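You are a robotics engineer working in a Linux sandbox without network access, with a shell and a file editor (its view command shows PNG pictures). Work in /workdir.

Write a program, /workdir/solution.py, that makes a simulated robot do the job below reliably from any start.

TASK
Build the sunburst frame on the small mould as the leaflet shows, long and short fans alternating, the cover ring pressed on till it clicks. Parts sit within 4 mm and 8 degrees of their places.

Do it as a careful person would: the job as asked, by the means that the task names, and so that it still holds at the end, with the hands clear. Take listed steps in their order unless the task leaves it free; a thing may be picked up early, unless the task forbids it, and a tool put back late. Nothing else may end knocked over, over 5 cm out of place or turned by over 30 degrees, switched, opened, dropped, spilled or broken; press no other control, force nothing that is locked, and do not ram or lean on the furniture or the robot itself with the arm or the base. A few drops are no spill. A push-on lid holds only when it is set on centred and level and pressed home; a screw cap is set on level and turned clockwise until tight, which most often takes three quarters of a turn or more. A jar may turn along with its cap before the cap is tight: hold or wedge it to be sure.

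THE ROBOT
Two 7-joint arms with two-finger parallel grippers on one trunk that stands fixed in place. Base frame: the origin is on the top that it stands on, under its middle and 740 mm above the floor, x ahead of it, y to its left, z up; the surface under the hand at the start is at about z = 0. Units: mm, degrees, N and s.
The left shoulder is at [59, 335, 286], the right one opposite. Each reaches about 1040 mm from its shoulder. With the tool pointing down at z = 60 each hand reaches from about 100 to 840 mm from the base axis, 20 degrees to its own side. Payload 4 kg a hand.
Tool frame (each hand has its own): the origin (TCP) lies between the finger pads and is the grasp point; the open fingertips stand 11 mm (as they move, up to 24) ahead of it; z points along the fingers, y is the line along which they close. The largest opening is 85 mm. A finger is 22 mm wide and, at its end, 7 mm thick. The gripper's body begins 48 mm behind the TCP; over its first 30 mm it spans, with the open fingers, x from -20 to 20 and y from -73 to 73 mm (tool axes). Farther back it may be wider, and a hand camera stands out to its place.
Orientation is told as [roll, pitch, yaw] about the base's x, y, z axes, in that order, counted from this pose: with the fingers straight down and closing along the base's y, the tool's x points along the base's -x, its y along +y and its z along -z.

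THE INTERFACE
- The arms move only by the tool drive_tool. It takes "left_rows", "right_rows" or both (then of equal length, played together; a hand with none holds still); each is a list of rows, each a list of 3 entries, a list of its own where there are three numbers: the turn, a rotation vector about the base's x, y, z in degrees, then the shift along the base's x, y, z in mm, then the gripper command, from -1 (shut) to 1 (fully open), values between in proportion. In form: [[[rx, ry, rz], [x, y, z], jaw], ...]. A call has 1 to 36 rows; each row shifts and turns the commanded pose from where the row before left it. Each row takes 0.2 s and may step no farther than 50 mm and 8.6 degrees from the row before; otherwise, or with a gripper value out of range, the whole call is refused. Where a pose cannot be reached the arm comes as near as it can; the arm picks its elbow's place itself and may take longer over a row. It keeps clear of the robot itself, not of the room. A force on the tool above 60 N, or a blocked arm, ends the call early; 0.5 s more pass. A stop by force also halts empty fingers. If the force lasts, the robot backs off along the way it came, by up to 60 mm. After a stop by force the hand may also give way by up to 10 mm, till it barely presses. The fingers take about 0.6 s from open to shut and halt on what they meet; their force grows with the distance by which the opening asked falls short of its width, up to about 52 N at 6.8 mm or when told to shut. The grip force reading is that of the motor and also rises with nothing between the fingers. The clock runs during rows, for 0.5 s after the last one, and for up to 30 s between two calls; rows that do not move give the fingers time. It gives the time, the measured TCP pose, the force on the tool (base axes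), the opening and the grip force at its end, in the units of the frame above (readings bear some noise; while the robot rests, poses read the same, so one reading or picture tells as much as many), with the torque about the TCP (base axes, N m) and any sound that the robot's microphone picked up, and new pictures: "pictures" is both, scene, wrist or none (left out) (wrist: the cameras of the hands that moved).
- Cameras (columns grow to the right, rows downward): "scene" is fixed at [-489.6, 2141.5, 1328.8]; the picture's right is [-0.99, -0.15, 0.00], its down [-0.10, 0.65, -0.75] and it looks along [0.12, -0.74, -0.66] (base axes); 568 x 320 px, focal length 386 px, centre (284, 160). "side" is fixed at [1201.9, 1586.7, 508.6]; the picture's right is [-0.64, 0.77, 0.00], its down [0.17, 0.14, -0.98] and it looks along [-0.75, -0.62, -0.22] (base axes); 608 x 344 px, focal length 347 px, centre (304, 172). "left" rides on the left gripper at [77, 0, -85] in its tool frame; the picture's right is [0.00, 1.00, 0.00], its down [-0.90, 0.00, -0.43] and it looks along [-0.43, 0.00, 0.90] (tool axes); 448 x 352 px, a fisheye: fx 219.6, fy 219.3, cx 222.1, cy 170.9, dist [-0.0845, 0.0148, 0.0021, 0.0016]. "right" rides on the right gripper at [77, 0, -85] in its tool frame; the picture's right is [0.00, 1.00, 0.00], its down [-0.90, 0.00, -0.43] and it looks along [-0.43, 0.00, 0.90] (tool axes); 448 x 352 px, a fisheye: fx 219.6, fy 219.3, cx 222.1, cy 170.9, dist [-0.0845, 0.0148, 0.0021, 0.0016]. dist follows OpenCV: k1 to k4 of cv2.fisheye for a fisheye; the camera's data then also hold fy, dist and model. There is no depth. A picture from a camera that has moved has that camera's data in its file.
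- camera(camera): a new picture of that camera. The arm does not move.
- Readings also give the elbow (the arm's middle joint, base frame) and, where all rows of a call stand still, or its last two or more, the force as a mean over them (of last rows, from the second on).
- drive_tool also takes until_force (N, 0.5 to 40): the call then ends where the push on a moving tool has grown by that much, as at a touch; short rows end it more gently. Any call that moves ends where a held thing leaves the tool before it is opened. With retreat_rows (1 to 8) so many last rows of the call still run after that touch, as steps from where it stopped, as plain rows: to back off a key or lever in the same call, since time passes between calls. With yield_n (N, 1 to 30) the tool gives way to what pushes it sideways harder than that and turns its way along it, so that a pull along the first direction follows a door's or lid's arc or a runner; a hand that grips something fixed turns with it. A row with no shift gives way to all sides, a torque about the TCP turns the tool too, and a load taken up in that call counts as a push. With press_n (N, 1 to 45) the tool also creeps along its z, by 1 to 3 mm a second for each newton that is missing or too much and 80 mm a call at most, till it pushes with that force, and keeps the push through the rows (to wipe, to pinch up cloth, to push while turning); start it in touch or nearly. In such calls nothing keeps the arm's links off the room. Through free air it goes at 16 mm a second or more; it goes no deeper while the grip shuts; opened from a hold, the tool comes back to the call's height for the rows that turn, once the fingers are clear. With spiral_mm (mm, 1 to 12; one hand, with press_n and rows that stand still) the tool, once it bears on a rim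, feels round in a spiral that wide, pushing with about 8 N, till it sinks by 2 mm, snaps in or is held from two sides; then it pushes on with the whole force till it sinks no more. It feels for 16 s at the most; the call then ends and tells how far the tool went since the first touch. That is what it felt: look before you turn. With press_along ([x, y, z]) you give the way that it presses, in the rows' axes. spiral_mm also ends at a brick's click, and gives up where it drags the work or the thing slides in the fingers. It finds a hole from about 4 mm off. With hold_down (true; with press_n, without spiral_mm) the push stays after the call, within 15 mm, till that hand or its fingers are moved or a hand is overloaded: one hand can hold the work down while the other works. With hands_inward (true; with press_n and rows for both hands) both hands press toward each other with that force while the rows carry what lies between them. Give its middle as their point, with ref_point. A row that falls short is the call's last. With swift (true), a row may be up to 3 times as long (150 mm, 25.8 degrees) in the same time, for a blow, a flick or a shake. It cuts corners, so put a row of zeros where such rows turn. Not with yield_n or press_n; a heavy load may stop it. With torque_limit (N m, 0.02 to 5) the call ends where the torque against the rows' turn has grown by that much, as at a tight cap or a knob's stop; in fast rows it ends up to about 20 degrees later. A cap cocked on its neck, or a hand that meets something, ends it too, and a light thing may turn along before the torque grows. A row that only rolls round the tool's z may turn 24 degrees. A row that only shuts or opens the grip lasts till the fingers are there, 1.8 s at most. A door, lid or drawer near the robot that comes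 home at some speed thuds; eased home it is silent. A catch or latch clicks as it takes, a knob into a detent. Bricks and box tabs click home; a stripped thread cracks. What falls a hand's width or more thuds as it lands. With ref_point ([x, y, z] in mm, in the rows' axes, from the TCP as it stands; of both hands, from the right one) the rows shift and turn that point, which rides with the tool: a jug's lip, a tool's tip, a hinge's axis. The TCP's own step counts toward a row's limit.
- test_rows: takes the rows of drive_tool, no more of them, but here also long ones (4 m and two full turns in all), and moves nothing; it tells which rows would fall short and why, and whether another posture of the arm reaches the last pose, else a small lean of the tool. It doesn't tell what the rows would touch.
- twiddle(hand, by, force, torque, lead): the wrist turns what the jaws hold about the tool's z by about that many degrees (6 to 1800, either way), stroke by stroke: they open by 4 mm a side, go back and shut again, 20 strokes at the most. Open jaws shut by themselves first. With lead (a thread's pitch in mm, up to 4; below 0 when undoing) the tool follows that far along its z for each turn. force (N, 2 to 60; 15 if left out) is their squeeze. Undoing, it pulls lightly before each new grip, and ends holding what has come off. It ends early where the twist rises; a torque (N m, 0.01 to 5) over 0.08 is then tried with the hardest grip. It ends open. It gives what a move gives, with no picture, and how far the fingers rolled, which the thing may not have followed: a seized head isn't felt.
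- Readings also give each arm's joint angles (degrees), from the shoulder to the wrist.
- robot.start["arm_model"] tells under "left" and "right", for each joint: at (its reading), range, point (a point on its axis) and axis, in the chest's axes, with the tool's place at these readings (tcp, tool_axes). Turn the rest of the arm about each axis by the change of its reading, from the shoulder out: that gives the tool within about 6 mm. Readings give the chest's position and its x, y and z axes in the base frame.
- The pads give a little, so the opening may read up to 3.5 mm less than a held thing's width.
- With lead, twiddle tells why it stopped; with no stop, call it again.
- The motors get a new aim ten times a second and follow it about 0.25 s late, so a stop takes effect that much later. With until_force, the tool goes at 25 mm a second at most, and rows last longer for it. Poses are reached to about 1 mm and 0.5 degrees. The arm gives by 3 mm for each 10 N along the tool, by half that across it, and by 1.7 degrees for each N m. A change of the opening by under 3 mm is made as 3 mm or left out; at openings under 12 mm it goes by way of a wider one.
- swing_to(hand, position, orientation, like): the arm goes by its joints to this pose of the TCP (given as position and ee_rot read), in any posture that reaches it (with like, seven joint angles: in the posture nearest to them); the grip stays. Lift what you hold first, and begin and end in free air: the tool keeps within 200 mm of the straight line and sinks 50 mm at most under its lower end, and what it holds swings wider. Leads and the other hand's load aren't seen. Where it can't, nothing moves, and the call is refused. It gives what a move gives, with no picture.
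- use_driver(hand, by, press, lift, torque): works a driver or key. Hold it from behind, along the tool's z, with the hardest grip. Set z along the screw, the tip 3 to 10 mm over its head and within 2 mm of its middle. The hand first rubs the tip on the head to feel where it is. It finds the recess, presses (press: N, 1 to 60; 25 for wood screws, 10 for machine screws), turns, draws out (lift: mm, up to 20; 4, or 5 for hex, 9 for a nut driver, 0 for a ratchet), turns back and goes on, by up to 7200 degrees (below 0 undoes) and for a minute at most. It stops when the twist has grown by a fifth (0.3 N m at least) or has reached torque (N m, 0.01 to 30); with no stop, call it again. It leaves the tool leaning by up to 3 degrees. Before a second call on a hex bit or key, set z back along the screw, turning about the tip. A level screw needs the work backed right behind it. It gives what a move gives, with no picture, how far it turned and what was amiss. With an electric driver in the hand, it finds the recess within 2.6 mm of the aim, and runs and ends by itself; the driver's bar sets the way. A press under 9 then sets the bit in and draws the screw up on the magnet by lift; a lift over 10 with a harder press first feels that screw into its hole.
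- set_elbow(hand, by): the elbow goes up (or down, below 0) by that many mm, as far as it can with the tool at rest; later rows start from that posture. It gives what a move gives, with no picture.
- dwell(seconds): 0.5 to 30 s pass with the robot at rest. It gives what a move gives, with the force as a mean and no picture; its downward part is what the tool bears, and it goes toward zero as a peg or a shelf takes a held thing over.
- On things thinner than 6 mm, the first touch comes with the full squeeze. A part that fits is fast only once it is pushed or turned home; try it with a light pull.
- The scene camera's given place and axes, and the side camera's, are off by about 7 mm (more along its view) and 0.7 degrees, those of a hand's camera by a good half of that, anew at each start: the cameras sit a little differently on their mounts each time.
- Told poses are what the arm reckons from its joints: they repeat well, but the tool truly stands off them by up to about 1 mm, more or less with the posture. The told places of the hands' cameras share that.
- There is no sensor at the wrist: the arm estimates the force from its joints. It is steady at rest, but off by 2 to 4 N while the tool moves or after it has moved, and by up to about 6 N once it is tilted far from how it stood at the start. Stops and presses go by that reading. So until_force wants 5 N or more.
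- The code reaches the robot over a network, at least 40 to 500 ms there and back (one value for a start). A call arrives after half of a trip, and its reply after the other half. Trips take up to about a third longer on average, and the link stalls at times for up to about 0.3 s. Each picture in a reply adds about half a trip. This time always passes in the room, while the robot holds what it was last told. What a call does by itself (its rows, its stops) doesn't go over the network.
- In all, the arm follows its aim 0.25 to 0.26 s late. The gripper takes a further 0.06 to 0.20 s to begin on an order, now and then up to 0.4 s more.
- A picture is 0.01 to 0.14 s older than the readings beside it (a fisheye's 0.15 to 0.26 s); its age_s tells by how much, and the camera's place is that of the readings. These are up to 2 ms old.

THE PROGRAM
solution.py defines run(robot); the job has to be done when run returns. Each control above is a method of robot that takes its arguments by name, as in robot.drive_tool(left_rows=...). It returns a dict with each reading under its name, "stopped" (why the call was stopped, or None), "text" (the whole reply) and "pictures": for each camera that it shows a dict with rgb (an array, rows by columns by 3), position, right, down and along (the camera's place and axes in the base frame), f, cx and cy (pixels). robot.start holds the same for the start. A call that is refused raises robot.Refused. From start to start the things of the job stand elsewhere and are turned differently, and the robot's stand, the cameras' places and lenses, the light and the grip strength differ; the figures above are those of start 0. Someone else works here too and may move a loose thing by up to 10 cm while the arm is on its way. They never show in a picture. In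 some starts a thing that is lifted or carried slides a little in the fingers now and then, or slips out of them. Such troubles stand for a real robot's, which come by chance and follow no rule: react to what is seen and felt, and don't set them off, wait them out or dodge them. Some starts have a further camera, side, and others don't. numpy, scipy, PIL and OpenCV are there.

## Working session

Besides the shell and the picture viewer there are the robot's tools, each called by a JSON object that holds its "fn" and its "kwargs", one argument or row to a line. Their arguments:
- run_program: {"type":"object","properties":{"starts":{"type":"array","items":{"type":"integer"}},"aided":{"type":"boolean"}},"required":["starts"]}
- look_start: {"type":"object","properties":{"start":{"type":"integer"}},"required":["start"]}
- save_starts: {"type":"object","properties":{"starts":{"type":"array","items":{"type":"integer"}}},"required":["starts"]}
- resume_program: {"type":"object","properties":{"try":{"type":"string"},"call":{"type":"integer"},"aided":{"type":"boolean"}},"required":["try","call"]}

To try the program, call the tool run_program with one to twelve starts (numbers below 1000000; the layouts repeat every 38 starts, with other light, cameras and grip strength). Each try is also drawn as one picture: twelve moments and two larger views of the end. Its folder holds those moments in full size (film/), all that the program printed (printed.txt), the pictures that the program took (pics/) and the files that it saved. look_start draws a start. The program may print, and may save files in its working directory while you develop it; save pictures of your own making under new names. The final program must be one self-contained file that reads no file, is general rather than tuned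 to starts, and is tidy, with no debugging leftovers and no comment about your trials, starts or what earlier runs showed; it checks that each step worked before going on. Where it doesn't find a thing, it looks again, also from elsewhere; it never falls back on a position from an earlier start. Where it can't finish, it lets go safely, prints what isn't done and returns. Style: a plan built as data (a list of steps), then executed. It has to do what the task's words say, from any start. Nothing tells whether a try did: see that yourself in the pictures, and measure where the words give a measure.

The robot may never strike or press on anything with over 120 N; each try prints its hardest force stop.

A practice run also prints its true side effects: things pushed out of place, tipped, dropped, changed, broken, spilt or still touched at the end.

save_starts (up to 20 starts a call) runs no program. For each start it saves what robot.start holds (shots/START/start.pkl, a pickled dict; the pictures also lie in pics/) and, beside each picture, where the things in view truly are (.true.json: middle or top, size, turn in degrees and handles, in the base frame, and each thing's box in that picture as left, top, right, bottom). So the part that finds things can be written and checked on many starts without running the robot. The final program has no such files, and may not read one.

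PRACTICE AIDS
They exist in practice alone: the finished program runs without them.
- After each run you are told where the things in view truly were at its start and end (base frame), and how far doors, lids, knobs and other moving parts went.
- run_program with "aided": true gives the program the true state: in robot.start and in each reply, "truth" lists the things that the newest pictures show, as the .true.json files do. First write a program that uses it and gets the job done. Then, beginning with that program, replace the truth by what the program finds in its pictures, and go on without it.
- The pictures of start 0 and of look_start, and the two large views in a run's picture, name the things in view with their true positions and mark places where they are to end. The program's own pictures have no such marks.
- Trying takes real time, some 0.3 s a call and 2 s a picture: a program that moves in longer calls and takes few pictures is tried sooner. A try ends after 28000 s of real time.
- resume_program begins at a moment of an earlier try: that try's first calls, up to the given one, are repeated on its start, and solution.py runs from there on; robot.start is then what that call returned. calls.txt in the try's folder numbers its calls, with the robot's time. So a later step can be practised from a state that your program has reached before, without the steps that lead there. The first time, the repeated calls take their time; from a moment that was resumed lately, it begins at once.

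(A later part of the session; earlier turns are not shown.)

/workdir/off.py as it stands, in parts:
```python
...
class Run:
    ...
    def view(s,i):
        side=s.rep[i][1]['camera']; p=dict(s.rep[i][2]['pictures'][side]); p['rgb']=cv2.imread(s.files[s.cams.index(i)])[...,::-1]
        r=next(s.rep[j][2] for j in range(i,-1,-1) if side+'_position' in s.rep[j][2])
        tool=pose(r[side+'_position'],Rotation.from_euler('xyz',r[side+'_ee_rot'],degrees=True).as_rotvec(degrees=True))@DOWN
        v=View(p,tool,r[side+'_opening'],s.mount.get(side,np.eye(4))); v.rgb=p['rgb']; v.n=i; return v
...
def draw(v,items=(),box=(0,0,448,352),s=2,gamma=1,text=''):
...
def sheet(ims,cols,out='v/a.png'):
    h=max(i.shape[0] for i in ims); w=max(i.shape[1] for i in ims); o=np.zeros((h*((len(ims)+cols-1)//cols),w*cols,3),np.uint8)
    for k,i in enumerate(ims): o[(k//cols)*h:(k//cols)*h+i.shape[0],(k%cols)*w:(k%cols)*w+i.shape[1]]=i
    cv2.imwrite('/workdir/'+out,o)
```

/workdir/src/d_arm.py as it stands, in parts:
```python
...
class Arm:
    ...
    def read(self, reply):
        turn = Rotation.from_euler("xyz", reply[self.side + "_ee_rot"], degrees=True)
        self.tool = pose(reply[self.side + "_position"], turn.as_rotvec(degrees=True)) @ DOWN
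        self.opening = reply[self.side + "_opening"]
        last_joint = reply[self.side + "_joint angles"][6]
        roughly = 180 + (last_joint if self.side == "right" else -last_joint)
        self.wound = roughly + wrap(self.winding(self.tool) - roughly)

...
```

```bash
cd /workdir && cat src/e_builder.py
```

```text
# ---------------------------------------------------------------- the parts and how to hold them

ALLOWED_SHIFT, ALLOWED_TURN = 4.0, 8.0
SLOT = 22.5                     # from one slot of the ring to the next
CLEARANCE = 162.0               # from the mould's axis to just beyond the tips of the long fans
ANY_HEIGHT = range(1, 92, 7)    # how a part may lie after a mishap
ANY_TILT = (10, 20, 30)


@dataclass(eq=False)
class Kind:
    name: str
    outline: Outline
    rests: tuple                # the heights at which it lies as laid out
    seat: tuple = ()            # its place: distance from the mould's axis, and height
    grips: tuple = ()           # tool poses in the part's frame
    openings: tuple = ()        # to come around it, when shut on it, and to let it go
    distance: float = 115.0     # from how far it is looked at
    in_hand: Outline = None     # its outlines in the fingers and under the cover ring, where those differ
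    covered: Outline = None

    @property
    def is_fan(self):
        return self.outline.period == 360


def wall_grips(radius, height):
    return tuple(hand(radius * heading(a) + height * Z, a + side)
                 for a in np.arange(16) * SLOT for side in (-90, 90))


def fan_kind(name, *shape):
    grips = tuple(hand((x, 0, 11 * abs(np.sin(np.radians(lean))) - 6.5), 0, lean) @ pose(-fingertip(12) * Z)
                  for x in (37, 45, 31.5) for lean in (0, -8, 8, -16, 16, -24, 24))
    return Kind(name, fan_outline(*shape), (22, 9), (45.3, 68), grips, (24, 11.9, 19),
                in_hand=fan_outline(*shape, held=True), covered=fan_outline(*shape, hidden=26))


MOULD = Kind("mould", mould_outline(), (57,))
HOOP = Kind("hoop", hoop_outline(), (9,), (0, 54), wall_grips(110.5, 25.5), (40, 12.5, 24), 190)
RING = Kind("slotted ring", ring_outline(), (9,), (0, 57), wall_grips(48.5, 30.5), (48, 28.3, 40), 135)
COVER = Kind("cover ring", cover_outline(), (9,), (0, 70.5), wall_grips(47.5, 34.2), (54, 36.7, 48), 135)
LONG = fan_kind("long fan", 111.2, 17, CREAM, STRAW)
SHORT = fan_kind("short fan", 91, 14.8, RED, RED)
KINDS = (MOULD, HOOP, RING, COVER, LONG, SHORT)

# Points of the table over which the hands search, and how the hand stands to a point (ahead, aside)
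# for the three views of a search. Then the views that calibrate a camera (turn, distance, ahead, aside).
STATIONS = [(x, y, 0) for x in (560, 380, 700) for y in (0, 280, -280, 540, -540)]
TRIANGLE = [(-25, -50), (-25, 50), (50, 0)]
CALIBRATION = [(-135, 55, 50, 0), (-70, 170, 20, 50), (0, 55, 40, 30),
               (0, 110, 0, -50), (70, 190, 50, -30), (135, 55, 50, 0)]


def middle(kind, frame):
    return carry(frame, kind.outline.middle)


def levelled(outline, frame):
    return level(carry(frame, outline.middle), yaw_of(frame)) @ pose(-outline.middle)


def is_askew(kind, frame):
    """Whether this is a fan that does not lie level on the rack."""
    return kind.is_fan and (abs(middle(kind, frame)[2] - kind.rests[0]) > 4 or tilt_of(frame) > 4)


def as_gripped(kind, frame):
    """A fan's round stem is gripped from above, however it is rolled."""
    pitch = -np.degrees(np.arcsin(frame[2, 0]))
    return level(frame[:3, 3], yaw_of(frame)) @ pose(turn=pitch * Y) if kind.is_fan else frame


def same(kind, a, b, within):
    """Whether two poses can be those of one part."""
    turned = kind.is_fan and abs(wrap(yaw_of(a) - yaw_of(b))) > 20
    return norm((middle(kind, a) - middle(kind, b))[:2]) < within and not turned


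def measure(outline, frame, views, slack):
    """Fits a part's pose. A part that turns out nearly level is taken to be level."""
    slack = np.array(slack) * [1, 1, 1, 1, 1, outline.period > 0]
    found = fit(outline, frame, views, slack, (5, 3, 2, 1.5))
    if 0.01 < tilt_of(found) < 4:
        found = fit(outline, levelled(outline, found), views, slack * [1, 1, 1, 0, 0, 1], (2, 1.5))
    return found


@dataclass(eq=False)
class Sighting:
    frame: np.ndarray
    worth: float


def best_fit(outline, starts, view, slack):
    """Fits a part from several starting poses; the first one counts unless another is clearly better."""
    fits = [Sighting(frame, support(outline, frame, view))
            for frame in (measure(outline, start, [view], slack) for start in starts)]
    return max(fits, key=lambda found: found.worth + 0.05 * (found is fits[0]))


@dataclass(eq=False)
class Attempt:
    """One go at taking a part."""
    kind: Kind
    frame: np.ndarray
    arm: Arm
    grip: np.ndarray
    rack: int = None    # a fan that lies askew is first laid on this free place, and then taken from there

    @property
    def tool(self):
        """The hand's pose on the part, with the fingertips clear of the table."""
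        tool = as_gripped(self.kind, self.frame) @ self.grip
        lowest = carry(tool, [(x, 0, fingertip(12)) for x in (-11, 11)])[:, 2].min()
        return shifted(tool, max(0, 2 - lowest) * Z)


# ---------------------------------------------------------------- the work

class Builder:
    def __init__(self, robot):
        self.arms = {side: Arm(robot, side) for side in ("left", "right")}
        self.arm = self.arms["left"]
        self.sightings = {kind: [] for kind in KINDS}
        self.laid_out = {}      # where the first part of each kind was found
        self.vacant = {kind: [] for kind in KINDS}      # the free places on the rack
        self.centre = None      # the mould's pose; later the slotted ring's, with slot 0 along its x
        self.placed = set()     # (kind, slot) of the parts seen in their places
        self.attempts = []
        self.pressed = False

    def use(self, arm):
        for other in self.arms.values():
            if other is not arm:
                other.park()
        self.arm = arm
        return arm

    def seat(self, kind, slot=0, frame=None):
        """Where a part belongs. A round one keeps the turn that it has in `frame`."""
        yaw = yaw_of(self.centre) + slot * SLOT if kind.is_fan or frame is None else yaw_of(frame)
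        if kind is RING and RING in self.laid_out:
            yaw += wrap(yaw_of(self.laid_out[RING]) - yaw, SLOT)
        return at_height(level(self.centre[:3, 3] + kind.seat[0] * heading(yaw), yaw), kind.seat[1])

    def tried(self, kind, frame):
        """The earlier attempts at a part that lies so."""
        return [old for old in self.attempts if old.kind is kind and same(kind, old.frame, frame, 8)]

    # ------------------------------------------------------------ finding

    def is_loose(self, kind, frame, view):
        """False for a pose inside the mould, and for one that is only a seated fan seen in this view."""
        if self.centre is None:
            return True
        eye, at = view.camera[:3, 3], middle(kind, frame)
        if at[2] < 45 and norm((at - self.centre[:3, 3])[:2]) < 110:
            return False
        seats = [self.seat(kind, slot) for placed, slot in self.placed if placed is kind]
        return not any(same(kind, shifted(frame, (eye - at) * (seat[2, 3] - at[2]) / (eye[2] - at[2])), seat, 10)
                       for seat in seats)

    def detect(self, kind, views, around, half, heights, tilts=()):
        """The loose parts of a kind around a point. Of several views, two have to show a part."""
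        lean = 6 if tilts else 0
        frames = [measure(kind.outline, frame, views, (5, 5, 5, lean, lean, 3))
                  for frame in spot(kind.outline, views, around, half, heights, tilts, 20 if kind.is_fan else 3)]
        return [Sighting(frame, sorted(support(kind.outline, frame, view) for view in views)[-2:][0])
                for frame in frames if self.is_loose(kind, frame, views[0])]

    def remember(self, kind, sightings):
        """Keeps the surest sighting of each part."""
        kept = []
        for sighting in sorted(sightings + self.sightings[kind], key=lambda s: -s.worth):
            if not any(same(kind, sighting.frame, other.frame, 15) for other in kept):
                kept.append(sighting)
        self.sightings[kind] = kept

    def views_of(self, point, height):
        """Three views of the table around a point."""
        point = np.multiply(point, (1, 1, 0))
        arm = self.use(min(self.arms.values(), key=lambda one: norm(point - one.shoulder) - 150 * (one is self.arm)))
        arm.jaws = 85
        return [arm.look_at(hand(point, 180), height, ahead, aside) for ahead, aside in TRIANGLE]

    def survey(self, sought, station):
        """Looks at the table from high above."""
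        views = self.views_of(station, HIGH)
        for kind in KINDS:
            if kind.is_fan or (kind, 0) not in self.placed:
                heights = ANY_HEIGHT if kind is sought and kind in self.laid_out else kind.rests
                self.remember(kind, [Sighting(s.frame, 0.6 * s.worth)
                                     for s in self.detect(kind, views, station, 380, heights)
                                     if s.worth > (0.4 if kind is SHORT else 0.6)])

    def note_strays(self, kind, views, point):
        """Looks for parts that lie anyhow. One that lies where none was known is the next to be taken."""
        found = [s for s in self.detect(kind, views, point, 130, ANY_HEIGHT, ANY_TILT) if s.worth > 0.55]
        for sighting in found:
            sighting.worth += not any(same(kind, sighting.frame, old.frame, 6) for old in self.sightings[kind])
        self.remember(kind, found)

    def comb(self, kind, slot, point):
        """Looks closely for a part that has gone astray near a point. It may have fallen into its place."""
        views = self.views_of(point, kind.distance + 85)
        if not self.accept(kind, slot, views):
            self.note_strays(kind, views, point)

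    def rank(self, kind, sighting):
        """Parts on top come first, and a fan on the table waits till a place on the rack is free."""
        z = sighting.frame[2, 3]
        waits = kind.is_fan and z < 10 and not self.vacant[kind]
        return sighting.worth + max(0, z - 26) / 100 - 0.6 * (waits + len(self.tried(kind, sighting.frame)))

    def candidates(self, kind):
        """Gives one sighting after another, and searches the table when they run out."""
        stations = sorted(STATIONS, key=lambda point: norm((point - self.arm.tool[:3, 3])[:2]))
        for station in [None] + (STATIONS if self.centre is None else stations):
            if station:
                self.survey(kind, station)
            for _ in range(12):
                if self.sightings[kind]:
                    best = max(self.sightings[kind], key=lambda sighting: self.rank(kind, sighting))
                    self.sightings[kind].remove(best)
                    yield best.frame
        raise Unfinished(f"no {kind.name} was found")

    def size_up(self, attempt):
        """Looks at a part from above; at a fan that lies askew also from both sides. Gives the views too."""
        kind, guess, arm = attempt.kind, attempt.frame, self.use(attempt.arm)
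        aimed = shifted(attempt.tool, middle(kind, guess) - attempt.tool[:3, 3])
        views = [arm.look_at(aimed, kind.distance, 50)]
        seen = self.detect(kind, views, middle(kind, guess), 130, kind.rests)
        starts = [guess] + [s.frame for s in seen if same(kind, s.frame, guess, 15)]
        part = best_fit(kind.outline, starts, views[0], (5, 5, 3, 2, 2, 3))
        self.remember(kind, [s for s in seen if s.worth > 0.7])
        if part.worth > 0.45 and is_askew(kind, part.frame):
            views += [arm.look_at(aimed, kind.distance, 50, aside) for aside in (-60, 60)]
            seen = self.detect(kind, views, middle(kind, part.frame), 40, ANY_HEIGHT, ANY_TILT)
            part = max((s for s in seen if same(kind, s.frame, part.frame, 20)), key=lambda s: s.worth, default=part)
        return part, views

    def find(self, kind, slot):
        """Finds a loose part, and leaves the open fingers just above it."""
        for guess in self.candidates(kind):
            attempt = self.choose(kind, guess, slot)
            if attempt is None:
                continue
            arm = attempt.arm
            arm.jaws = kind.openings[0]
            part, views = self.size_up(attempt)
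            attempt = self.choose(kind, part.frame, slot)
            if part.worth < 0.55 or attempt is None:
                continue
            self.sightings[kind] = [s for s in self.sightings[kind] if not same(kind, s.frame, part.frame, 15)]
            if attempt.arm is not arm:
                self.remember(kind, [part])
                continue
            cramped = is_askew(kind, part.frame) or len(self.tried(kind, part.frame)) % 2
            arm.jaws = kind.openings[2 if cramped else 0]
            self.attempts.append(attempt)
            arm.travel(shifted(attempt.tool, 35 * Z), 0)
            views.append(arm.look())
            attempt.frame = measure(kind.outline, part.frame, views, (3, 3, 3, 3, 3, 3))
            supports = [support(kind.outline, attempt.frame, view) for view in views]
            if min(supports[-1], max(supports[:-1])) > 0.5:
                self.laid_out.setdefault(kind, attempt.frame)
                return attempt
            self.comb(kind, slot, middle(kind, attempt.frame))
            raise Setback(f"the {kind.name} was not where it had been seen")

    def choose(self, kind, frame, slot):
        """The arm and the grip that best serve both to take the part and to set it down."""
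        targets, costs = {None: self.seat(kind, slot, frame)}, {}
        if is_askew(kind, frame):
            targets.update(enumerate(self.vacant[kind]))
        for arm, grip, rack in product(self.arms.values(), kind.grips, targets):
            attempt = Attempt(kind, frame, arm, grip, rack)
            take, put = attempt.tool, targets[rack] @ grip
            if not all(arm.reaches(tool) for tool in (take, shifted(take, 35 * Z), put, shifted(put, 30 * Z))):
                continue
            cost = (tilt_of(take) + tilt_of(put)) / 8 + (arm is not self.arm) + 10 * (rack is None)
            for old in self.tried(kind, frame):
                nearby = norm(carry(grip, 23 * Z) - carry(old.grip, 23 * Z)) < (4 if kind.is_fan else 45)
                cost += 2 * nearby + 0.4 * (old.arm is arm)
            if kind.is_fan:
                cost += abs(carry(grip, 23 * Z)[0] - 37) / 20
                cost += sum(abs(norm(tool[:3, 3] - arm.shoulder) - 520) for tool in (take, put)) / 1000
            else:
                cost += sum(((arm.winding(tool) - 180) / 70) ** 2 - norm(tool[:2, 3]) / 150
                            + norm(tool[:3, 3] - arm.shoulder) / 300 for tool in (take, put))
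                cost += max(0, 280 - apart(take, self.centre)) / 25
            costs[attempt] = cost
        return min(costs, key=costs.get, default=None)

    def track(self, view):
        """Measures the slotted ring anew, or the mould until the ring is on it."""
        outline = (RING if (RING, 0) in self.placed else MOULD).outline
        found = measure(outline, self.centre, [view], (3, 3, 0, 0, 0, 2))
        if support(outline, found, view) > 0.6:
            self.centre = found

    # ------------------------------------------------------------ handling

    def holds(self, kind):
        return self.arm.jaws == 0 and abs(self.arm.opening - kind.openings[1]) < 4

    def reach_around(self, attempt):
        """Lowers the open fingers around the part. Where a fan lies close to something, they feel along
        its stem for room, and at last push it away from the edge of the mat. Returns the part's pose."""
        arm, frame = self.arm, as_gripped(attempt.kind, attempt.frame)
        along, across, _, origin = frame[:3].T
        for shift in (0,) if attempt.rack is None else (0, -9, -18, -26):
            goal = shifted(attempt.tool, shift * along)
            arm.move(*([shifted(arm.aim, 20 * Z)] if shift else []), shifted(goal, 33 * Z))
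            arm.feel(goal, 4, 8)
            if arm.is_at(goal):
                return frame
        if attempt.kind.is_fan and origin[2] < 12:
            push = 14 * across * np.sign(across @ (origin - self.centre[:3, 3]))
            arm.feel(shifted(arm.tool, push), 4, 10)
            arm.feel(shifted(goal, push), 3, 8)
            if arm.is_at(shifted(goal, push)):
                return shifted(frame, push)
        raise Setback(f"the fingers did not get around the {attempt.kind.name}")

    def take(self, attempt):
        """Grips the part, and lifts it clear and level. Returns its pose in the tool's frame."""
        arm, kind, frame = self.arm, attempt.kind, self.reach_around(attempt)
        arm.grip(0)
        if not self.holds(kind):
            raise Setback(f"the fingers missed the {kind.name}")
        held = inv(arm.tool) @ frame
        arm.move(shifted(arm.aim, 12 * Z), step=6)
        offsets = carry(frame, kind.outline.point) - self.centre[:3, 3]
        overhung = CLEARANCE - norm(offsets[:, :2], axis=1).min()
        if overhung > 0 and middle(kind, frame)[2] < 45:
            arm.move(shifted(arm.aim, overhung * heading(bearing(offsets.mean(0)))), step=10)
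        if tilt_of(frame) > 1:
            arm.move(at_height(levelled(kind.outline, arm.aim @ held) @ inv(held), LOW + 10), step=15)
        return held

    def in_hand(self, kind, held, view):
        """Measures anew how the part lies in the fingers, where it may have slid. The fingers hide
        so much of a fan that only a clear slide along its stem counts."""
        expected, outline = view.tool @ held, kind.in_hand or kind.outline
        if kind.is_fan:
            part = best_fit(outline, [expected], view, (3, 0.1, 0.5, 0, 1, 0.1))
            clear = apart(part.frame, expected) > 2.5 and part.worth > support(outline, expected, view) + 0.2
        else:
            part, clear = best_fit(outline, [expected, shifted(expected, -6 * Z)], view, (2, 2, 2, 1, 1, 2)), True
        return inv(view.tool) @ part.frame if clear and part.worth > 0.55 else held

    def put(self, kind, slot, held):
        """Carries the part to its place, sets it down by touch and lets it go."""
        arm = self.arm
        goal = self.seat(kind, slot, arm.tool @ held) @ inv(held)
        arm.travel(shifted(goal, 30 * Z), step=30)
        for _ in range(2):
            view = arm.look()
            if kind.is_fan:
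                self.track(view)
            held = self.in_hand(kind, held, view)
            goal = self.seat(kind, slot, arm.tool @ held) @ inv(held)
            if not arm.move(shifted(goal, 28 * Z)) or not self.holds(kind):
                break
            arm.feel(shifted(goal, -4 * Z), 2.5, 6)
            if apart(arm.tool, goal) < 3 and arm.tool[2, 3] < goal[2, 3] + 3.5:
                return self.let_go(kind)
            arm.move(shifted(goal, 30 * Z), step=15)
        raise Setback(f"the {kind.name} did not go into its place")

    def let_go(self, kind):
        self.arm.grip(kind.openings[2])
        self.arm.move(shifted(self.arm.aim, 20 * Z), step=10)

    def lay_down(self, kind, tool):
        """Sets the held part down, by touch, with the hand at about this pose."""
        try:
            self.arm.travel(shifted(tool, 30 * Z), step=30)
            self.arm.feel(shifted(tool, -4 * Z), 2.5, 6)
        finally:
            self.let_go(kind)

    def lay_on_rack(self, kind, rack, held):
        place = self.vacant[kind].pop(rack)
        self.lay_down(kind, place @ inv(held))
        self.remember(kind, [Sighting(place, 3.0)])

    def recover(self, attempt, slot):
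        """After a mishap: puts back what is still held and looks for the part, ready for the next try."""
        kind, still_held = attempt.kind, self.holds(attempt.kind)
        with suppress(Setback):
            if still_held:
                self.lay_down(kind, attempt.tool)
            else:
                self.let_go(kind)
        self.comb(kind, slot, middle(kind, self.arm.tool @ inv(attempt.grip)))
        if still_held and kind.is_fan:
            self.audit()

    # ------------------------------------------------------------ checking

    def sits(self, kind, slot, views):
        """Whether the views show a part of this kind in its place. While that can still be mended,
        the part has to be well inside what is allowed."""
        seat, finished = self.seat(kind, slot), (COVER, 0) in self.placed
        outline = kind.covered if finished and kind.is_fan else kind.outline
        slack = ((1 if finished else 3, 1, 1.5, 1, 1, 1.5) if kind.is_fan else (3, 3, 2, 2, 2, 3))
        found = measure(outline, seat, views, slack)
        off = middle(kind, found) - middle(kind, seat)
        seen = max(support(outline, found, view) for view in views)
        share = 1.0 if finished else 0.75
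        return (seen > 0.5 and norm(off[:2]) < share * ALLOWED_SHIFT and abs(off[2]) < 3.5
                and norm(turn_of(inv(seat) @ found)) < share * ALLOWED_TURN)

    def accept(self, kind, slot, views):
        """Counts a part as placed if the views show it so."""
        if self.sits(kind, slot, views):
            self.placed.add((kind, slot))
            self.attempts.clear()
            if kind is RING:
                self.centre = self.seat(RING)
                self.track(views[-1])
        return (kind, slot) in self.placed

    def check(self, kind, slot):
        """Looks at a part that has been set down; if in doubt, also from other sides."""
        arm, views = self.arm, []
        arm.move(shifted(arm.aim, 25 * Z))
        arm.jaws = 60
        for yaw in facing(arm.aim) + np.array([0, 50, -50]):
            views.append(arm.look_at(hand(self.centre[:3, 3], yaw), kind.distance - 10, 85 if kind.is_fan else 50))
            self.track(views[-1])
            if self.accept(kind, slot, views):
                return True
        return False

    def inspect(self):
        """Looks at the work from four sides. Returns the views, and the parts that are out of place."""
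        arm, views = self.arm, []
        arm.jaws = 85
        for yaw in arm.outward(self.centre) + np.array([45, 135, 225, 315]):
            views.append(arm.look_at(hand(self.centre[:3, 3], yaw), 125, 85))
            self.track(views[-1])
        return views, {(kind, slot) for kind, slot in self.placed
                       if kind not in (MOULD, RING) and not self.sits(kind, slot, views)}

    # ------------------------------------------------------------ the steps; each does nothing once it is done

    def calibrate(self, side):
        """Finds the mould, and from views of it how this hand's camera sits on its mount."""
        arm = self.arms[side]
        guesses = self.candidates(MOULD) if self.centre is None else iter([self.centre] * 2)
        while not arm.calibrated:
            self.use(arm).park()
            guess = next(guesses, None)
            if guess is None:
                raise Unfinished("the mould could not be measured")
            self.use(arm)
            views = [arm.look_at(hand(guess[:3, 3], arm.outward(guess) + 180 + turn), distance, ahead, aside)
                     for turn, distance, ahead, aside in CALIBRATION]
            mount, frame = calibrate(MOULD.outline, at_height(guess, MOULD.rests[0]), views)
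            if np.median([support(MOULD.outline, frame, view) for view in views]) > 0.5:
                arm.mount, arm.calibrated, self.centre = mount, True, frame
                self.placed.add((MOULD, 0))

    def number_slots(self):
        """Takes for slot 0 the one that points the way the long fans are laid out."""
        if LONG in self.laid_out:
            return
        if not self.sightings[LONG]:
            self.remember(LONG, [Sighting(next(self.candidates(LONG)), 0.5)])
        usual = min(self.sightings[LONG], key=lambda one: sum(
            other.worth * abs(wrap(yaw_of(one.frame) - yaw_of(other.frame), 180)) for other in self.sightings[LONG]))
        turn = wrap(yaw_of(usual.frame) - yaw_of(self.centre))
        self.centre = self.centre @ pose(turn=(turn - wrap(turn, SLOT)) * Z)

    def install(self, kind, slot=0):
        """Brings one part to its place."""
        while (kind, slot) not in self.placed:
            attempt = self.find(kind, slot)
            try:
                held = self.take(attempt)
                if attempt.rack is not None:
                    self.lay_on_rack(kind, attempt.rack, held)
                    continue
                self.put(kind, slot, held)
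            except Setback:
                self.recover(attempt, slot)
                raise
            if kind.is_fan and not is_askew(kind, attempt.frame):
                self.vacant[kind].append(attempt.frame)
            if not self.check(kind, slot):
                self.comb(kind, slot, middle(kind, self.seat(kind, slot)))
                raise Setback(f"the {kind.name} does not sit in its place")

    def uncover(self):
        """If the cover ring has come to lie loose on the fans, puts it back on the mat."""
        if COVER in self.laid_out and any(s.frame[2, 3] > 25 for s in self.sightings[COVER]):
            attempt = self.find(COVER, 0)
            home = level(self.laid_out[COVER][:3, 3], yaw_of(attempt.frame))
            try:
                self.take(attempt)
            finally:
                self.lay_down(COVER, home @ attempt.grip)
                self.sightings[COVER] = [Sighting(home, 1.0)]

    def audit(self):
        """Before the cover goes on: fans that have shifted are marked to be set again."""
        if (COVER, 0) in self.placed:
            return
        views, wrong = self.inspect()
        wrong = {(kind, slot) for kind, slot in wrong if kind.is_fan}
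        self.placed -= wrong
        for kind in {kind for kind, _ in wrong}:
            self.note_strays(kind, views, self.centre[:3, 3])
        if wrong:
            raise Setback("fans have shifted")

    def press(self):
        """Presses the cover ring down with both open fingers, harder and harder, until it clicks."""
        arm = self.arm
        if self.pressed:
            return
        arm.jaws = 85
        top = hand(self.seat(COVER)[:3, 3] + (19 + fingertip(85)) * Z, facing(arm.aim))
        arm.travel(shifted(top, 12 * Z))
        arm.sounds.clear()
        arm.feel(shifted(top, -5 * Z), 2, 6)
        pushes = [([arm.row()] * 10, {"press_n": force}) for force in (15, 25, 35, 45)]
        for rows, options in pushes + [([arm.row(shift=-Z)] * 18, {})]:
            arm.play(rows, **options)
            self.pressed = any(word in sound for sound in arm.sounds for word in ("snap", "click"))
            if self.pressed:
                break
        arm.aim = arm.tool
        arm.play(arm.rows([shifted(top, 40 * Z)], 10))
        arm.aim = arm.tool
        if not self.pressed:
            arm.travel(shifted(top, 60 * Z) @ pose(turn=90 * Z))
            raise Setback("the cover ring did not click")

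    def confirm(self):
        wrong = self.inspect()[1]
        if wrong:
            raise Unfinished("out of place: " + ", ".join(sorted(f"{kind.name} {slot}" for kind, slot in wrong)))


# ---------------------------------------------------------------- the plan

RETRIES = 6
PLAN = [
    ("measure the mould with the left hand", Builder.calibrate, "left"),
    ("measure the mould with the right hand", Builder.calibrate, "right"),
    ("lay the hoop on the mould", Builder.install, HOOP),
    ("set the slotted ring over the boss", Builder.install, RING),
    ("number the slots", Builder.number_slots),
    *[(f"lay a long fan in slot {slot}", Builder.install, LONG, slot) for slot in range(0, 16, 2)],
    *[(f"lay a short fan in slot {slot}", Builder.install, SHORT, slot) for slot in range(1, 16, 2)],
    ("keep the fans uncovered", Builder.uncover),
    ("check the fans", Builder.audit),
    ("set the cover ring on", Builder.install, COVER),
    ("press the cover ring till it clicks", Builder.press),
    ("check the frame", Builder.confirm),
]


def run(robot):
    """Works through the plan. After a setback it takes up the first step that is not done."""
    builder, setbacks, number = Builder(robot), Counter(), 0
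    try:
        while number < len(PLAN):
            _, action, *arguments = PLAN[number]
            try:
                action(builder, *arguments)
                number += 1
            except Setback as setback:
                setbacks[number] += 1
                if setbacks[number] > RETRIES:
                    raise Unfinished(setback) from setback
                number = 0
        print("The sunburst frame is built.")
    except Unfinished as reason:
        print(f"Stopped: {reason}. Not done:", "; ".join(step[0] for step in PLAN[number:]))
    for arm in builder.arms.values():
        with suppress(Setback):
            arm.park()
```

```bash
cd /workdir && ls; ls runs | tail -5; ls runs/016* | head -30; cat off.py; cat dev_tail.py; cat x_smoke.py
```

```text
__pycache__
ba.py
dev_tail.py
dims.py
ev1.py
ev2.py
exp1.py
final.py
geo.py
held.pkl
kr0.pkl
lib0.py
mk.sh
mont.py
off.py
pics
refit.py
runs
shots
solution.py
src
src_old1
src_old2
start0
steps.pkl
t1.py
t10.py
t11.py
t12.py
t13.py
t14.py
t15.py
t2.py
t3.py
t4.py
t5.py
t6.py
t7.py
t8.py
t9.py
t_spot.py
tints.py
tints2.py
up.py
v
x_cover.py
x_probe.py
x_smoke.py
016_start27
016_start33
016_start4
016_start48
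016_start65
runs/016_start27:
calls.txt
film
film.png
log.txt
pics
printed.txt
replies.pkl
solution.py

runs/016_start33:
calls.txt
film
film.png
log.txt
pics
printed.txt
replies.pkl
solution.py

runs/016_start4:
calls.txt
film
film.png
log.txt
pics
printed.txt
replies.pkl
solution.py

import glob,pickle,re,sys,os
exec(''.join(open(f).read() for f in sorted(glob.glob('/workdir/src/[a-z]_*.py'))))
class Run:
    def __init__(s,n,st='*'):
        s.dir=sorted(glob.glob(f'/workdir/runs/{n:03d}_start{st}'))[0]; s.rep=pickle.load(open(s.dir+'/replies.pkl','rb')); s.log=open(s.dir+'/log.txt').read().split('\n')
        s.mount={}
        for l in open(s.dir+'/printed.txt').read().split('\n')+s.log:
            m=re.match(r'(?:mount )?(left|right) \[(.*?)\] \[(.*?)\]',l)
            if m: s.mount[m[1]]=pose(*[np.array(m[i].split(),float) for i in(2,3)])
        s.pics={int(os.path.basename(f).split('_')[0]):f for f in glob.glob(s.dir+'/pics/*.png')}
        s.cams=[i for i,r in enumerate(s.rep) if r[0]=='camera']; s.files=[s.pics[k] for k in sorted(s.pics) if k>0]
    def view(s,i):
        side=s.rep[i][1]['camera']; p=dict(s.rep[i][2]['pictures'][side]); p['rgb']=cv2.imread(s.files[s.cams.index(i)])[...,::-1]
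        r=next(s.rep[j][2] for j in range(i,-1,-1) if side+'_position' in s.rep[j][2])
        tool=pose(r[side+'_position'],Rotation.from_euler('xyz',r[side+'_ee_rot'],degrees=True).as_rotvec(degrees=True))@DOWN
        v=View(p,tool,r[side+'_opening'],s.mount.get(side,np.eye(4))); v.rgb=p['rgb']; v.n=i; return v
    def measures(s,who,name=''):
        out=[];cam=None
        for l in s.log:
            m=re.match(r'  #(\d+) camera',l)
            if m: cam=int(m[1])
            m=re.match(r'   measure (\w+) ([a-z ]+) \[(\S+) (\S+) (\S+) y(\S+) t',l)
            if m and m[1]==who and name in m[2]: out.append((cam,next(k for k in KINDS if k.name==m[2]),level([float(m[i]) for i in(3,4,5)],float(m[6]))))
        return out
def draw(v,items=(),box=(0,0,448,352),s=2,gamma=1,text=''):
    x0,y0,x1,y1=box; im=(255*(v.rgb/255.)**gamma).astype(np.uint8)
    im=cv2.resize(np.ascontiguousarray(im[y0:y1,x0:x1,::-1]),None,fx=s,fy=s,interpolation=cv2.INTER_CUBIC)
    for o,f in items:
        pts,_,seen=v.silhouette(o,f); e=v.edges(o,f,2.0); 
        for i,q in zip(e.expected,v.project(carry(f,pts[seen]))):
            ok=i in e.borne_out
            cv2.circle(im,tuple(np.rint((q-[x0,y0]+.5)*s-.5).astype(int).tolist()),1,(0,255,0) if ok else (255,0,255),-1)
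    cv2.putText(im,f'{v.n} {text}',(3,12),0,.4,(0,255,255),1); return im
def sheet(ims,cols,out='v/a.png'):
    h=max(i.shape[0] for i in ims); w=max(i.shape[1] for i in ims); o=np.zeros((h*((len(ims)+cols-1)//cols),w*cols,3),np.uint8)
    for k,i in enumerate(ims): o[(k//cols)*h:(k//cols)*h+i.shape[0],(k%cols)*w:(k%cols)*w+i.shape[1]]=i
    cv2.imwrite('/workdir/'+out,o)


# ================================================================ practice recorder
import pickle as _pk, time as _tm, traceback as _tb, sys as _sy
_log = open('log.txt', 'w'); _replies = []
def L(*a): print(*a, file=_log, flush=True)
def _p(f): return f"[{f[0,3]:.1f} {f[1,3]:.1f} {f[2,3]:.1f} y{yaw_of(f):.1f} t{tilt_of(f):.1f}]"
class _Rec:
    def __init__(s, r):
        s.r, s.start, s.Refused, s.n = r, r.start, r.Refused, 0
        _replies.append(('start', {}, s._slim(r.start)))
    def _slim(s, rep):
        return {k: ({c: {a: b for a, b in p.items() if a != 'rgb'} for c, p in v.items()} if k == 'pictures' else v) for k, v in rep.items()}
    def __getattr__(s, name):
        def call(**kw):
            try: rep = getattr(s.r, name)(**kw); s.n += 1
            except s.Refused as e: L('  ** refused', name, e); raise
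            _replies.append((name, kw, s._slim(rep)))
            if name == 'drive_tool':
                h = 'left' if 'left_rows' in kw else 'right'
                odd = {k: v for k, v in rep.items() if not k.startswith(('left', 'right', 'chest', 'stopped')) and k not in ('text', 'pictures', 'time', 'stopped', 'truth', 'taken')}
                L(f"  #{s.n} t{rep['time']:.0f} {h[0]} n{len(kw[h + '_rows'])}", *[f'{k}={v}' for k, v in kw.items() if k not in ('pictures', h + '_rows')], rep[h + '_position'], rep[h + '_ee_rot'], 'Fz', rep[h + '_ft_force'][2], 'op', rep[h + '_opening'], (rep['stopped'] or '')[:95], odd or '')
            elif name == 'swing_to': h = kw['hand']; L(f"  #{s.n} t{rep['time']:.0f} swing {h}", rep[h + '_position'], rep[h + '_ee_rot'], rep[h + '_joint angles'], rep['stopped'])
            else: L(f"  #{s.n} {name}", kw)
            return rep
        return call
def _trace(cls, name):
    f = getattr(cls, name)
    def g(self, *a, **k):
        L(name, *[x.name if isinstance(x, Kind) else _p(x) if getattr(x, 'shape', 0) == (4, 4) else x for x in [y for x in a for y in ((x.kind, x.frame, x.grip, x.rack) if isinstance(x, Attempt) else (x,))] if not isinstance(x, (View, list))])
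        try: return f(self, *a, **k)
        except (Setback, Unfinished) as e: L('  !!', name, repr(e)); raise
    setattr(cls, name, g)
for _n in ('find', 'take', 'put', 'survey', 'check', 'comb', 'lay_down', 'inspect', 'note_strays', 'press', 'lay_on_rack'):
    if hasattr(Builder, _n): _trace(Builder, _n)
_detect, _measure, _sits, _calibrate, _depth = Builder.detect, measure, Builder.sits, calibrate, [0]
_names = {id(o): k.name for k in KINDS for o in (k.outline, k.in_hand, k.covered)}
def _d(self, kind, *a, **k):
    _depth[0] += 1; r = _detect(self, kind, *a, **k); _depth[0] -= 1
    L('   detect', kind.name, *[f'{s.worth:.2f}{_p(s.frame)}' for s in r if s.worth > .4]); return r
def measure(outline, frame, views, *a, **k):
    r = _measure(outline, frame, views, *a, **k)
    if not _depth[0]:
        d = inv(frame) @ r
        L('   measure', _sy._getframe(1).f_code.co_name, _names[id(outline)], _p(r), 'd', (carry(d, outline.middle) - outline.middle).round(1), turn_of(d).round(1), 'sup', *[f'{support(outline, r, v):.2f}' for v in views])
    return r
def _s(self, kind, slot, views):
    r = _sits(self, kind, slot, views)
    if not r: L('  !! not seated', kind.name, slot)
    return r
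def calibrate(outline, frame, views):
    m, f = _calibrate(outline, frame, views)
    L('mount', _sy._getframe(1).f_locals['side'], m[:3, 3].round(2), turn_of(m).round(3), _p(f), *[f'{support(outline, f, v):.2f}' for v in views]); return m, f
_best = best_fit
def best_fit(outline, starts, view, slack):
    _depth[0] += 1; r = _best(outline, starts, view, slack); _depth[0] -= 1; d = inv(starts[0]) @ r.frame
    L('   measure', _sy._getframe(1).f_code.co_name.replace('size_up', 'far'), _names[id(outline)], _p(r.frame), 'd', (carry(d, outline.middle) - outline.middle).round(1), turn_of(d).round(1), 'sup', f'{r.worth:.2f}'); return r
_rep = Setback.__init__
def _si(self, *a): L('  ** setback', *a); Exception.__init__(self, *a)
Setback.__init__ = _si
Builder.detect, Builder.sits = _d, _s
_run = run
def run(robot):
    t = _tm.time()
    try: _run(_Rec(robot))
    except Exception: L(_tb.format_exc()); print(_tb.format_exc()[-600:])
    finally: _pk.dump(_replies, open('replies.pkl', 'wb')); L('real', t, _tm.time() - t)


def _relay(self):
    if not self.vacant[SHORT]:
        self.survey(SHORT, (380, 280, 0))
        racked = [s for s in self.sightings[SHORT] if abs(yaw_of(s.frame) - 90) < 3 and s.worth > .4]
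        low = [s for s in self.sightings[SHORT] if abs(yaw_of(s.frame) - 90) > 4 and s.frame[1, 3] > 200]
        self.sightings[SHORT] = [min(racked, key=lambda s: abs(s.frame[0, 3] - 480))]
        a = self.find(SHORT, 1); held = self.take(a)
        self.lay_down(SHORT, level(self.centre[:3, 3] + (0, 20, 12), 90) @ inv(held))
        self.vacant[SHORT].append(a.frame); self.attempts.clear()
        self.sightings[SHORT] = low
        self.remember = lambda kind, ss: Builder.remember(self, kind, [s for s in ss if abs(yaw_of(s.frame) - 90) > 4 or s.worth > 2])
    for _ in range(4):
        a = self.find(SHORT, 1)
        try:
            held = self.take(a)
        except Setback:
            self.recover(a, 1); continue
        if a.rack is not None: self.lay_on_rack(SHORT, a.rack, held)
        else:
            self.lay_down(SHORT, a.tool); break
    raise Unfinished('smoke')
PLAN = PLAN[:2] + [('relay', _relay)]
```

```bash
cd /workdir && grep -n -A60 "^find short fan" runs/016_start4/log.txt | cut -c1-190 | sed -n 30,130p
```

```text
89-  #64 camera {'camera': 'left'}
90-   measure find short fan [407.4 412.4 15.6 y-113.1 t9.5] d [-0.   0.1  0.1] [-0.1 -0.  -0. ] sup 0.89 0.89 0.79 0.92
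91-take short fan [407.4 412.4 15.6 y-113.1 t9.5] [37.0 0.0 16.7 y180.0 t0.0] 0
92-  #65 t148 l n2 [392.3, 376.7, 59.6] [0.1, 9.4, -113.0] Fz 2.0 op 18.9  
93-  #66 t150 l n9 until_force=8 [392.1, 376.1, 38.1] [0.1, 9.4, -113.0] Fz 1.7 op 18.9 stopped in row 8 (left hand): the force on the tool changed by as much as was asked; the comman 
94-  #67 t152 l n3 [395.7, 384.9, 61.5] [0.1, 9.4, -113.0] Fz 0.6 op 18.9  
95-  #68 t154 l n9 until_force=8 [395.8, 384.8, 35.3] [0.1, 9.4, -113.0] Fz 1.2 op 18.9 stopped in row 9 (left hand): the force on the tool changed by as much as was asked; the comman 
96-  #69 t155 l n3 [398.9, 392.3, 62.5] [-0.4, 9.6, -113.7] Fz 1.6 op 18.9  
97-  #70 t158 l n9 until_force=8 [399.1, 391.9, 35.3] [-0.1, 9.2, -113.1] Fz 2.7 op 18.9 stopped in row 9 (left hand): the force on the tool changed by as much as was asked; the comman 
98-  #71 t159 l n3 [401.6, 400.2, 64.2] [0.0, 9.9, -113.1] Fz 0.3 op 18.9  
99-  #72 t162 l n9 until_force=8 [401.8, 400.5, 35.5] [0.1, 9.9, -113.1] Fz 1.5 op 18.9 stopped in row 9 (left hand): the force on the tool changed by as much as was asked; the comman 
100-  ** setback the fingers did not get around the short fan
101-  !! take Setback('the fingers did not get around the short fan')
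102-  #73 t163 l n2 [401.8, 400.5, 35.5] [0.1, 9.9, -113.1] Fz 1.6 op 18.9  
103-  #74 t164 l n4 [401.8, 400.7, 55.8] [-0.3, 9.6, -113.3] Fz -0.3 op 18.9  
104-comb short fan 1 [399.50354034 395.58816119  37.95994078]
105-  #75 t168 l n16 [424.9, 445.7, 199.8] [0.1, -0.4, -179.9] Fz 1.8 op 84.8  
106-  #76 camera {'camera': 'left'}
107-  #77 t170 l n6 [424.6, 345.9, 200.0] [0.0, -0.3, 179.7] Fz 0.3 op 84.8  
108-  #78 camera {'camera': 'left'}
109-  #79 t172 l n6 [350.2, 395.3, 199.6] [0.0, -0.3, 179.7] Fz -0.1 op 84.8  
110-  #80 camera {'camera': 'left'}
111-   measure sits short fan [596.4 -2.2 68.0 y22.5 t0.0] d [0. 0. 0.] [ 0.  0. -0.] sup 0.00 0.00 0.00
112-  !! not seated short fan 1
113-note_strays short fan [399.50354034 395.58816119  37.95994078]
114-   detect short fan 0.87[518.6 300.6 18.8 y90.2 t0.0] 0.87[406.6 413.4 12.2 y-112.0 t8.5] 0.54[520.0 351.6 10.6 y-95.8 t30.7] 0.45[521.7 335.8 16.4 y-101.0 t4.1]
115:find short fan 1
116-  #81 t183 l n15 [364.1, 310.4, 111.6] [-0.1, 8.7, -112.2] Fz 0.2 op 24.0  
117-  #82 camera {'camera': 'left'}
118-   detect short fan 0.94[520.2 299.9 19.4 y90.5 t0.0] 0.86[408.3 414.0 3.5 y-113.2 t0.0] 0.43[444.1 308.2 7.2 y0.3 t0.0] 0.59[516.5 347.8 26.3 y-93.2 t0.0] 0.57[519.2 341.2 22.2 y-93.1 t
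119-   measure far short fan [407.8 412.5 12.3 y-113.3 t7.9] d [0.3 0.4 0.6] [-0.  -0.6 -1.3] sup 0.87
120-  #83 t185 l n5 [309.3, 333.0, 112.1] [-0.1, 8.7, -112.2] Fz 1.8 op 24.0  
121-  #84 camera {'camera': 'left'}
122-  #85 t187 l n6 [420.9, 287.7, 111.6] [-0.2, 8.5, -112.2] Fz 2.0 op 24.0  
123-  #86 camera {'camera': 'left'}
124-   detect short fan 0.84[407.4 412.1 14.2 y-113.1 t9.6]
125-  #87 t192 l n7 [394.7, 381.0, 61.6] [0.1, 9.4, -112.6] Fz 1.8 op 19.2  
126-  #88 camera {'camera': 'left'}
127-   measure find short fan [407.3 412.2 14.5 y-113.1 t9.7] d [-0.  -0.1  0.3] [-0.2  0.   0. ] sup 0.88 0.86 0.81 0.87
128-take short fan [407.3 412.2 14.5 y-113.1 t9.7] [31.5 0.0 16.7 y180.0 t0.0] 0
129-  #89 t193 l n2 [393.6, 380.7, 59.8] [0.1, 9.4, -113.1] Fz 1.4 op 19.2  
130-  #90 t196 l n9 until_force=8 [394.2, 380.5, 39.4] [0.2, 9.4, -113.1] Fz 1.5 op 19.2 stopped in row 8 (left hand): the force on the tool changed by as much as was asked; the comman 
131-  #91 t197 l n3 [397.5, 390.2, 60.8] [-0.2, 9.8, -113.1] Fz 0.4 op 19.2  
132-  #92 t199 l n9 until_force=8 [397.3, 389.4, 35.5] [-0.2, 9.8, -113.1] Fz 2.2 op 19.2 stopped in row 9 (left hand): the force on the tool changed by as much as was asked; the comman 
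133-  #93 t201 l n3 [400.7, 397.9, 62.9] [-0.2, 9.8, -113.1] Fz -0.4 op 19.2  
134-  #94 t203 l n9 until_force=8 [400.1, 397.4, 35.2] [0.1, 9.3, -113.1] Fz 1.0 op 19.2 stopped in row 9 (left hand): the force on the tool changed by as much as was asked; the comman 
135-  #95 t205 l n3 [404.9, 404.7, 64.0] [0.0, 9.9, -113.1] Fz 0.4 op 19.2  
136-  #96 t207 l n9 until_force=8 [405.0, 404.5, 35.4] [0.0, 9.9, -113.1] Fz 2.0 op 19.2 stopped in row 9 (left hand): the force on the tool changed by as much as was asked; the comman 
137-  ** setback the fingers did not get around the short fan
138-  !! take Setback('the fingers did not get around the short fan')
139-  #97 t208 l n2 [405.1, 404.6, 35.4] [0.0, 9.9, -113.1] Fz 1.7 op 19.2  
140-  #98 t210 l n4 [404.8, 404.8, 55.6] [0.0, 9.9, -113.1] Fz 0.4 op 19.2  
141-comb short fan 1 [400.51258728 394.74830154  36.78501166]
142-  #99 t214 l n16 [426.2, 444.6, 199.5] [-0.1, -0.2, -179.8] Fz 2.1 op 84.8  
143-  #100 camera {'camera': 'left'}
144-  #101 t216 l n6 [426.0, 344.8, 200.2] [0.0, -0.2, -179.7] Fz 0.3 op 84.8  
145-  #102 camera {'camera': 'left'}
146-  #103 t218 l n6 [350.7, 395.5, 200.2] [0.0, -0.2, -179.7] Fz -0.2 op 84.8  
147-  #104 camera {'camera': 'left'}
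148-   measure sits short fan [596.4 -2.2 68.0 y22.5 t0.0] d [0. 0. 0.] [ 0.  0. -0.] sup 0.00 0.00 0.00
149-  !! not seated short fan 1
150-note_strays short fan [400.51258728 394.74830154  36.78501166]
151-   detect short fan 0.92[407.1 413.1 13.5 y-112.3 t8.7] 0.87[518.7 300.5 18.9 y90.3 t0.0] 0.57[519.7 352.2 15.1 y-95.5 t26.8] 0.47[520.5 334.5 23.0 y-100.1 t0.0] 0.45[434.7 367.1 3.2 y1.
152:find short fan 1
153-  #105 t228 l n17 [516.7, 319.7, 160.6] [0.2, -26.7, -95.6] Fz 1.3 op 24.0  
154-  #106 camera {'camera': 'left'}
155-   detect short fan 0.94[560.5 299.0 18.3 y90.0 t0.0] 0.91[517.8 298.7 17.9 y90.2 t0.0] 0.89[603.3 299.1 18.5 y90.0 t0.0] 0.84[645.7 299.6 19.4 y90.1 t0.0] 0.87[404.0 419.1 7.2 y-106.4 t
156-   measure far short fan [518.8 350.0 13.7 y-92.9 t25.7] d [ 1.4  1.1 -3.1] [0.2 1.1 2.3] sup 0.50
157-  #107 t231 l n5 [457.2, 324.8, 160.3] [0.3, -26.7, -95.6] Fz 0.7 op 24.0  
158-  #108 camera {'camera': 'left'}
159-  #109 t233 l n6 [576.7, 313.3, 160.9] [-0.1, -26.7, -95.4] Fz 0.4 op 24.0  
160-  #110 camera {'camera': 'left'}
161-   detect short fan 0.82[517.9 299.4 20.6 y90.1 t0.0] 0.91[560.1 299.5 20.7 y90.1 t0.0]
162-  #111 t238 l n9 [370.0, 324.4, 121.2] [-0.1, 0.5, -112.3] Fz 2.2 op 24.0  
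163-  #112 camera {'camera': 'left'}
164-   detect short fan 0.88[520.4 299.5 18.8 y90.5 t0.0] 0.89[407.9 413.2 0.4 y-113.1 t0.0] 0.61[519.2 339.7 21.9 y-93.0 t0.0]
165-   measure far short fan [407.9 412.9 13.7 y-113.1 t8.0] d [-0.1  0.1  0.8] [-0.1 -0.7 -0.8] sup 0.89
166-  #113 t240 l n5 [315.1, 346.9, 120.5] [-0.2, 0.9, -112.3] Fz 1.2 op 24.0  
167-  #114 camera {'camera': 'left'}
168-  #115 t242 l n6 [426.9, 301.0, 121.5] [-0.2, 0.9, -112.4] Fz -0.8 op 24.0  
169-  #116 camera {'camera': 'left'}
170-   detect short fan 0.86[407.6 412.4 14.7 y-113.1 t9.2]
171-  #117 t247 l n6 [389.7, 372.3, 60.5] [0.1, 1.2, -112.9] Fz 1.7 op 19.2  
172-  #118 camera {'camera': 'left'}
173-   measure find short fan [407.4 412.3 15.1 y-113.1 t9.5] d [ 0.1 -0.2  0.2] [-0.2  0.3 -0. ] sup 0.89 0.87 0.81 0.87
174-take short fan [407.4 412.3 15.1 y-113.1 t9.5] [41.8 0.0 18.0 y180.0 t8.0] 0
175-  #119 t248 l n2 [390.5, 372.0, 59.4] [0.2, 1.2, -112.9] Fz 1.9 op 19.2  
176-  #120 t251 l n9 until_force=8 [389.3, 371.1, 33.6] [-0.1, 1.4, -113.3] Fz 0.7 op 19.2 stopped in row 9 (left hand): the force on the tool changed by as much as was asked; the comman 
177-  #121 t252 l n3 [394.4, 381.0, 60.9] [0.2, 1.6, -113.2] Fz 0.2 op 19.2  
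178-  #122 t254 l n9 until_force=8 [394.6, 380.3, 38.7] [0.2, 1.5, -113.2] Fz 1.9 op 19.2 stopped in row 8 (left hand): the force on the tool changed by as much as was asked; the comman 
179-  #123 t256 l n3 [397.1, 388.6, 61.7] [0.2, 1.6, -113.2] Fz 0.4 op 19.2  
180-  #124 t258 l n9 until_force=8 [397.5, 388.2, 34.2] [0.2, 1.5, -113.2] Fz 3.1 op 19.2 stopped in row 9 (left hand): the force on the tool changed by as much as was asked; the comman 
181-  #125 t260 l n3 [399.0, 394.9, 63.7] [-0.4, 1.7, -112.8] Fz 0.3 op 19.2  
182-  #126 t262 l n9 until_force=8 [399.8, 394.9, 34.2] [-0.4, 1.7, -112.8] Fz 0.4 op 19.2 stopped in row 9 (left hand): the force on the tool changed by as much as was asked; the comman 
183-  ** setback the fingers did not get around the short fan
184-  !! take Setback('the fingers did not get around the short fan')
185-  #127 t263 l n2 [399.6, 394.9, 34.2] [-0.4, 1.7, -112.8] Fz 0.2 op 19.2  
186-  #128 t265 l n4 [399.5, 395.1, 54.2] [-0.4, 1.7, -112.8] Fz -0.2 op 19.2  
187-comb short fan 1 [399.13296233 394.55662164  35.86844813]
188-  #129 t269 l n15 [424.5, 444.9, 200.2] [0.2, -0.4, 179.8] Fz 0.9 op 84.8  
189-  #130 camera {'camera': 'left'}
```

```bash
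cd /workdir && cat > t16.py <<'E'
exec(open('off.py').read())
r=Run(16,4)
print(r.cams)
ims=[]
for i in (82,84,86,88,76,78):
    v=r.view(i); ims.append(draw(v,[],s=1.5 if False else 2)[::1])
sheet([cv2.resize(i,None,fx=.7,fy=.7) for i in ims],3)
E
python3 t16.py
```

```text
[6, 8, 10, 12, 14, 16, 18, 20, 22, 26, 28, 30, 32, 34, 36, 40, 42, 44, 46, 48, 58, 60, 62, 64, 76, 78, 80, 82, 84, 86, 88, 100, 102, 104, 106, 108, 110, 112, 114, 116, 118, 130, 132, 134, 136, 138, 140, 142, 144, 146, 148, 150, 152, 154, 156, 158, 160, 162, 174, 176, 178]
```

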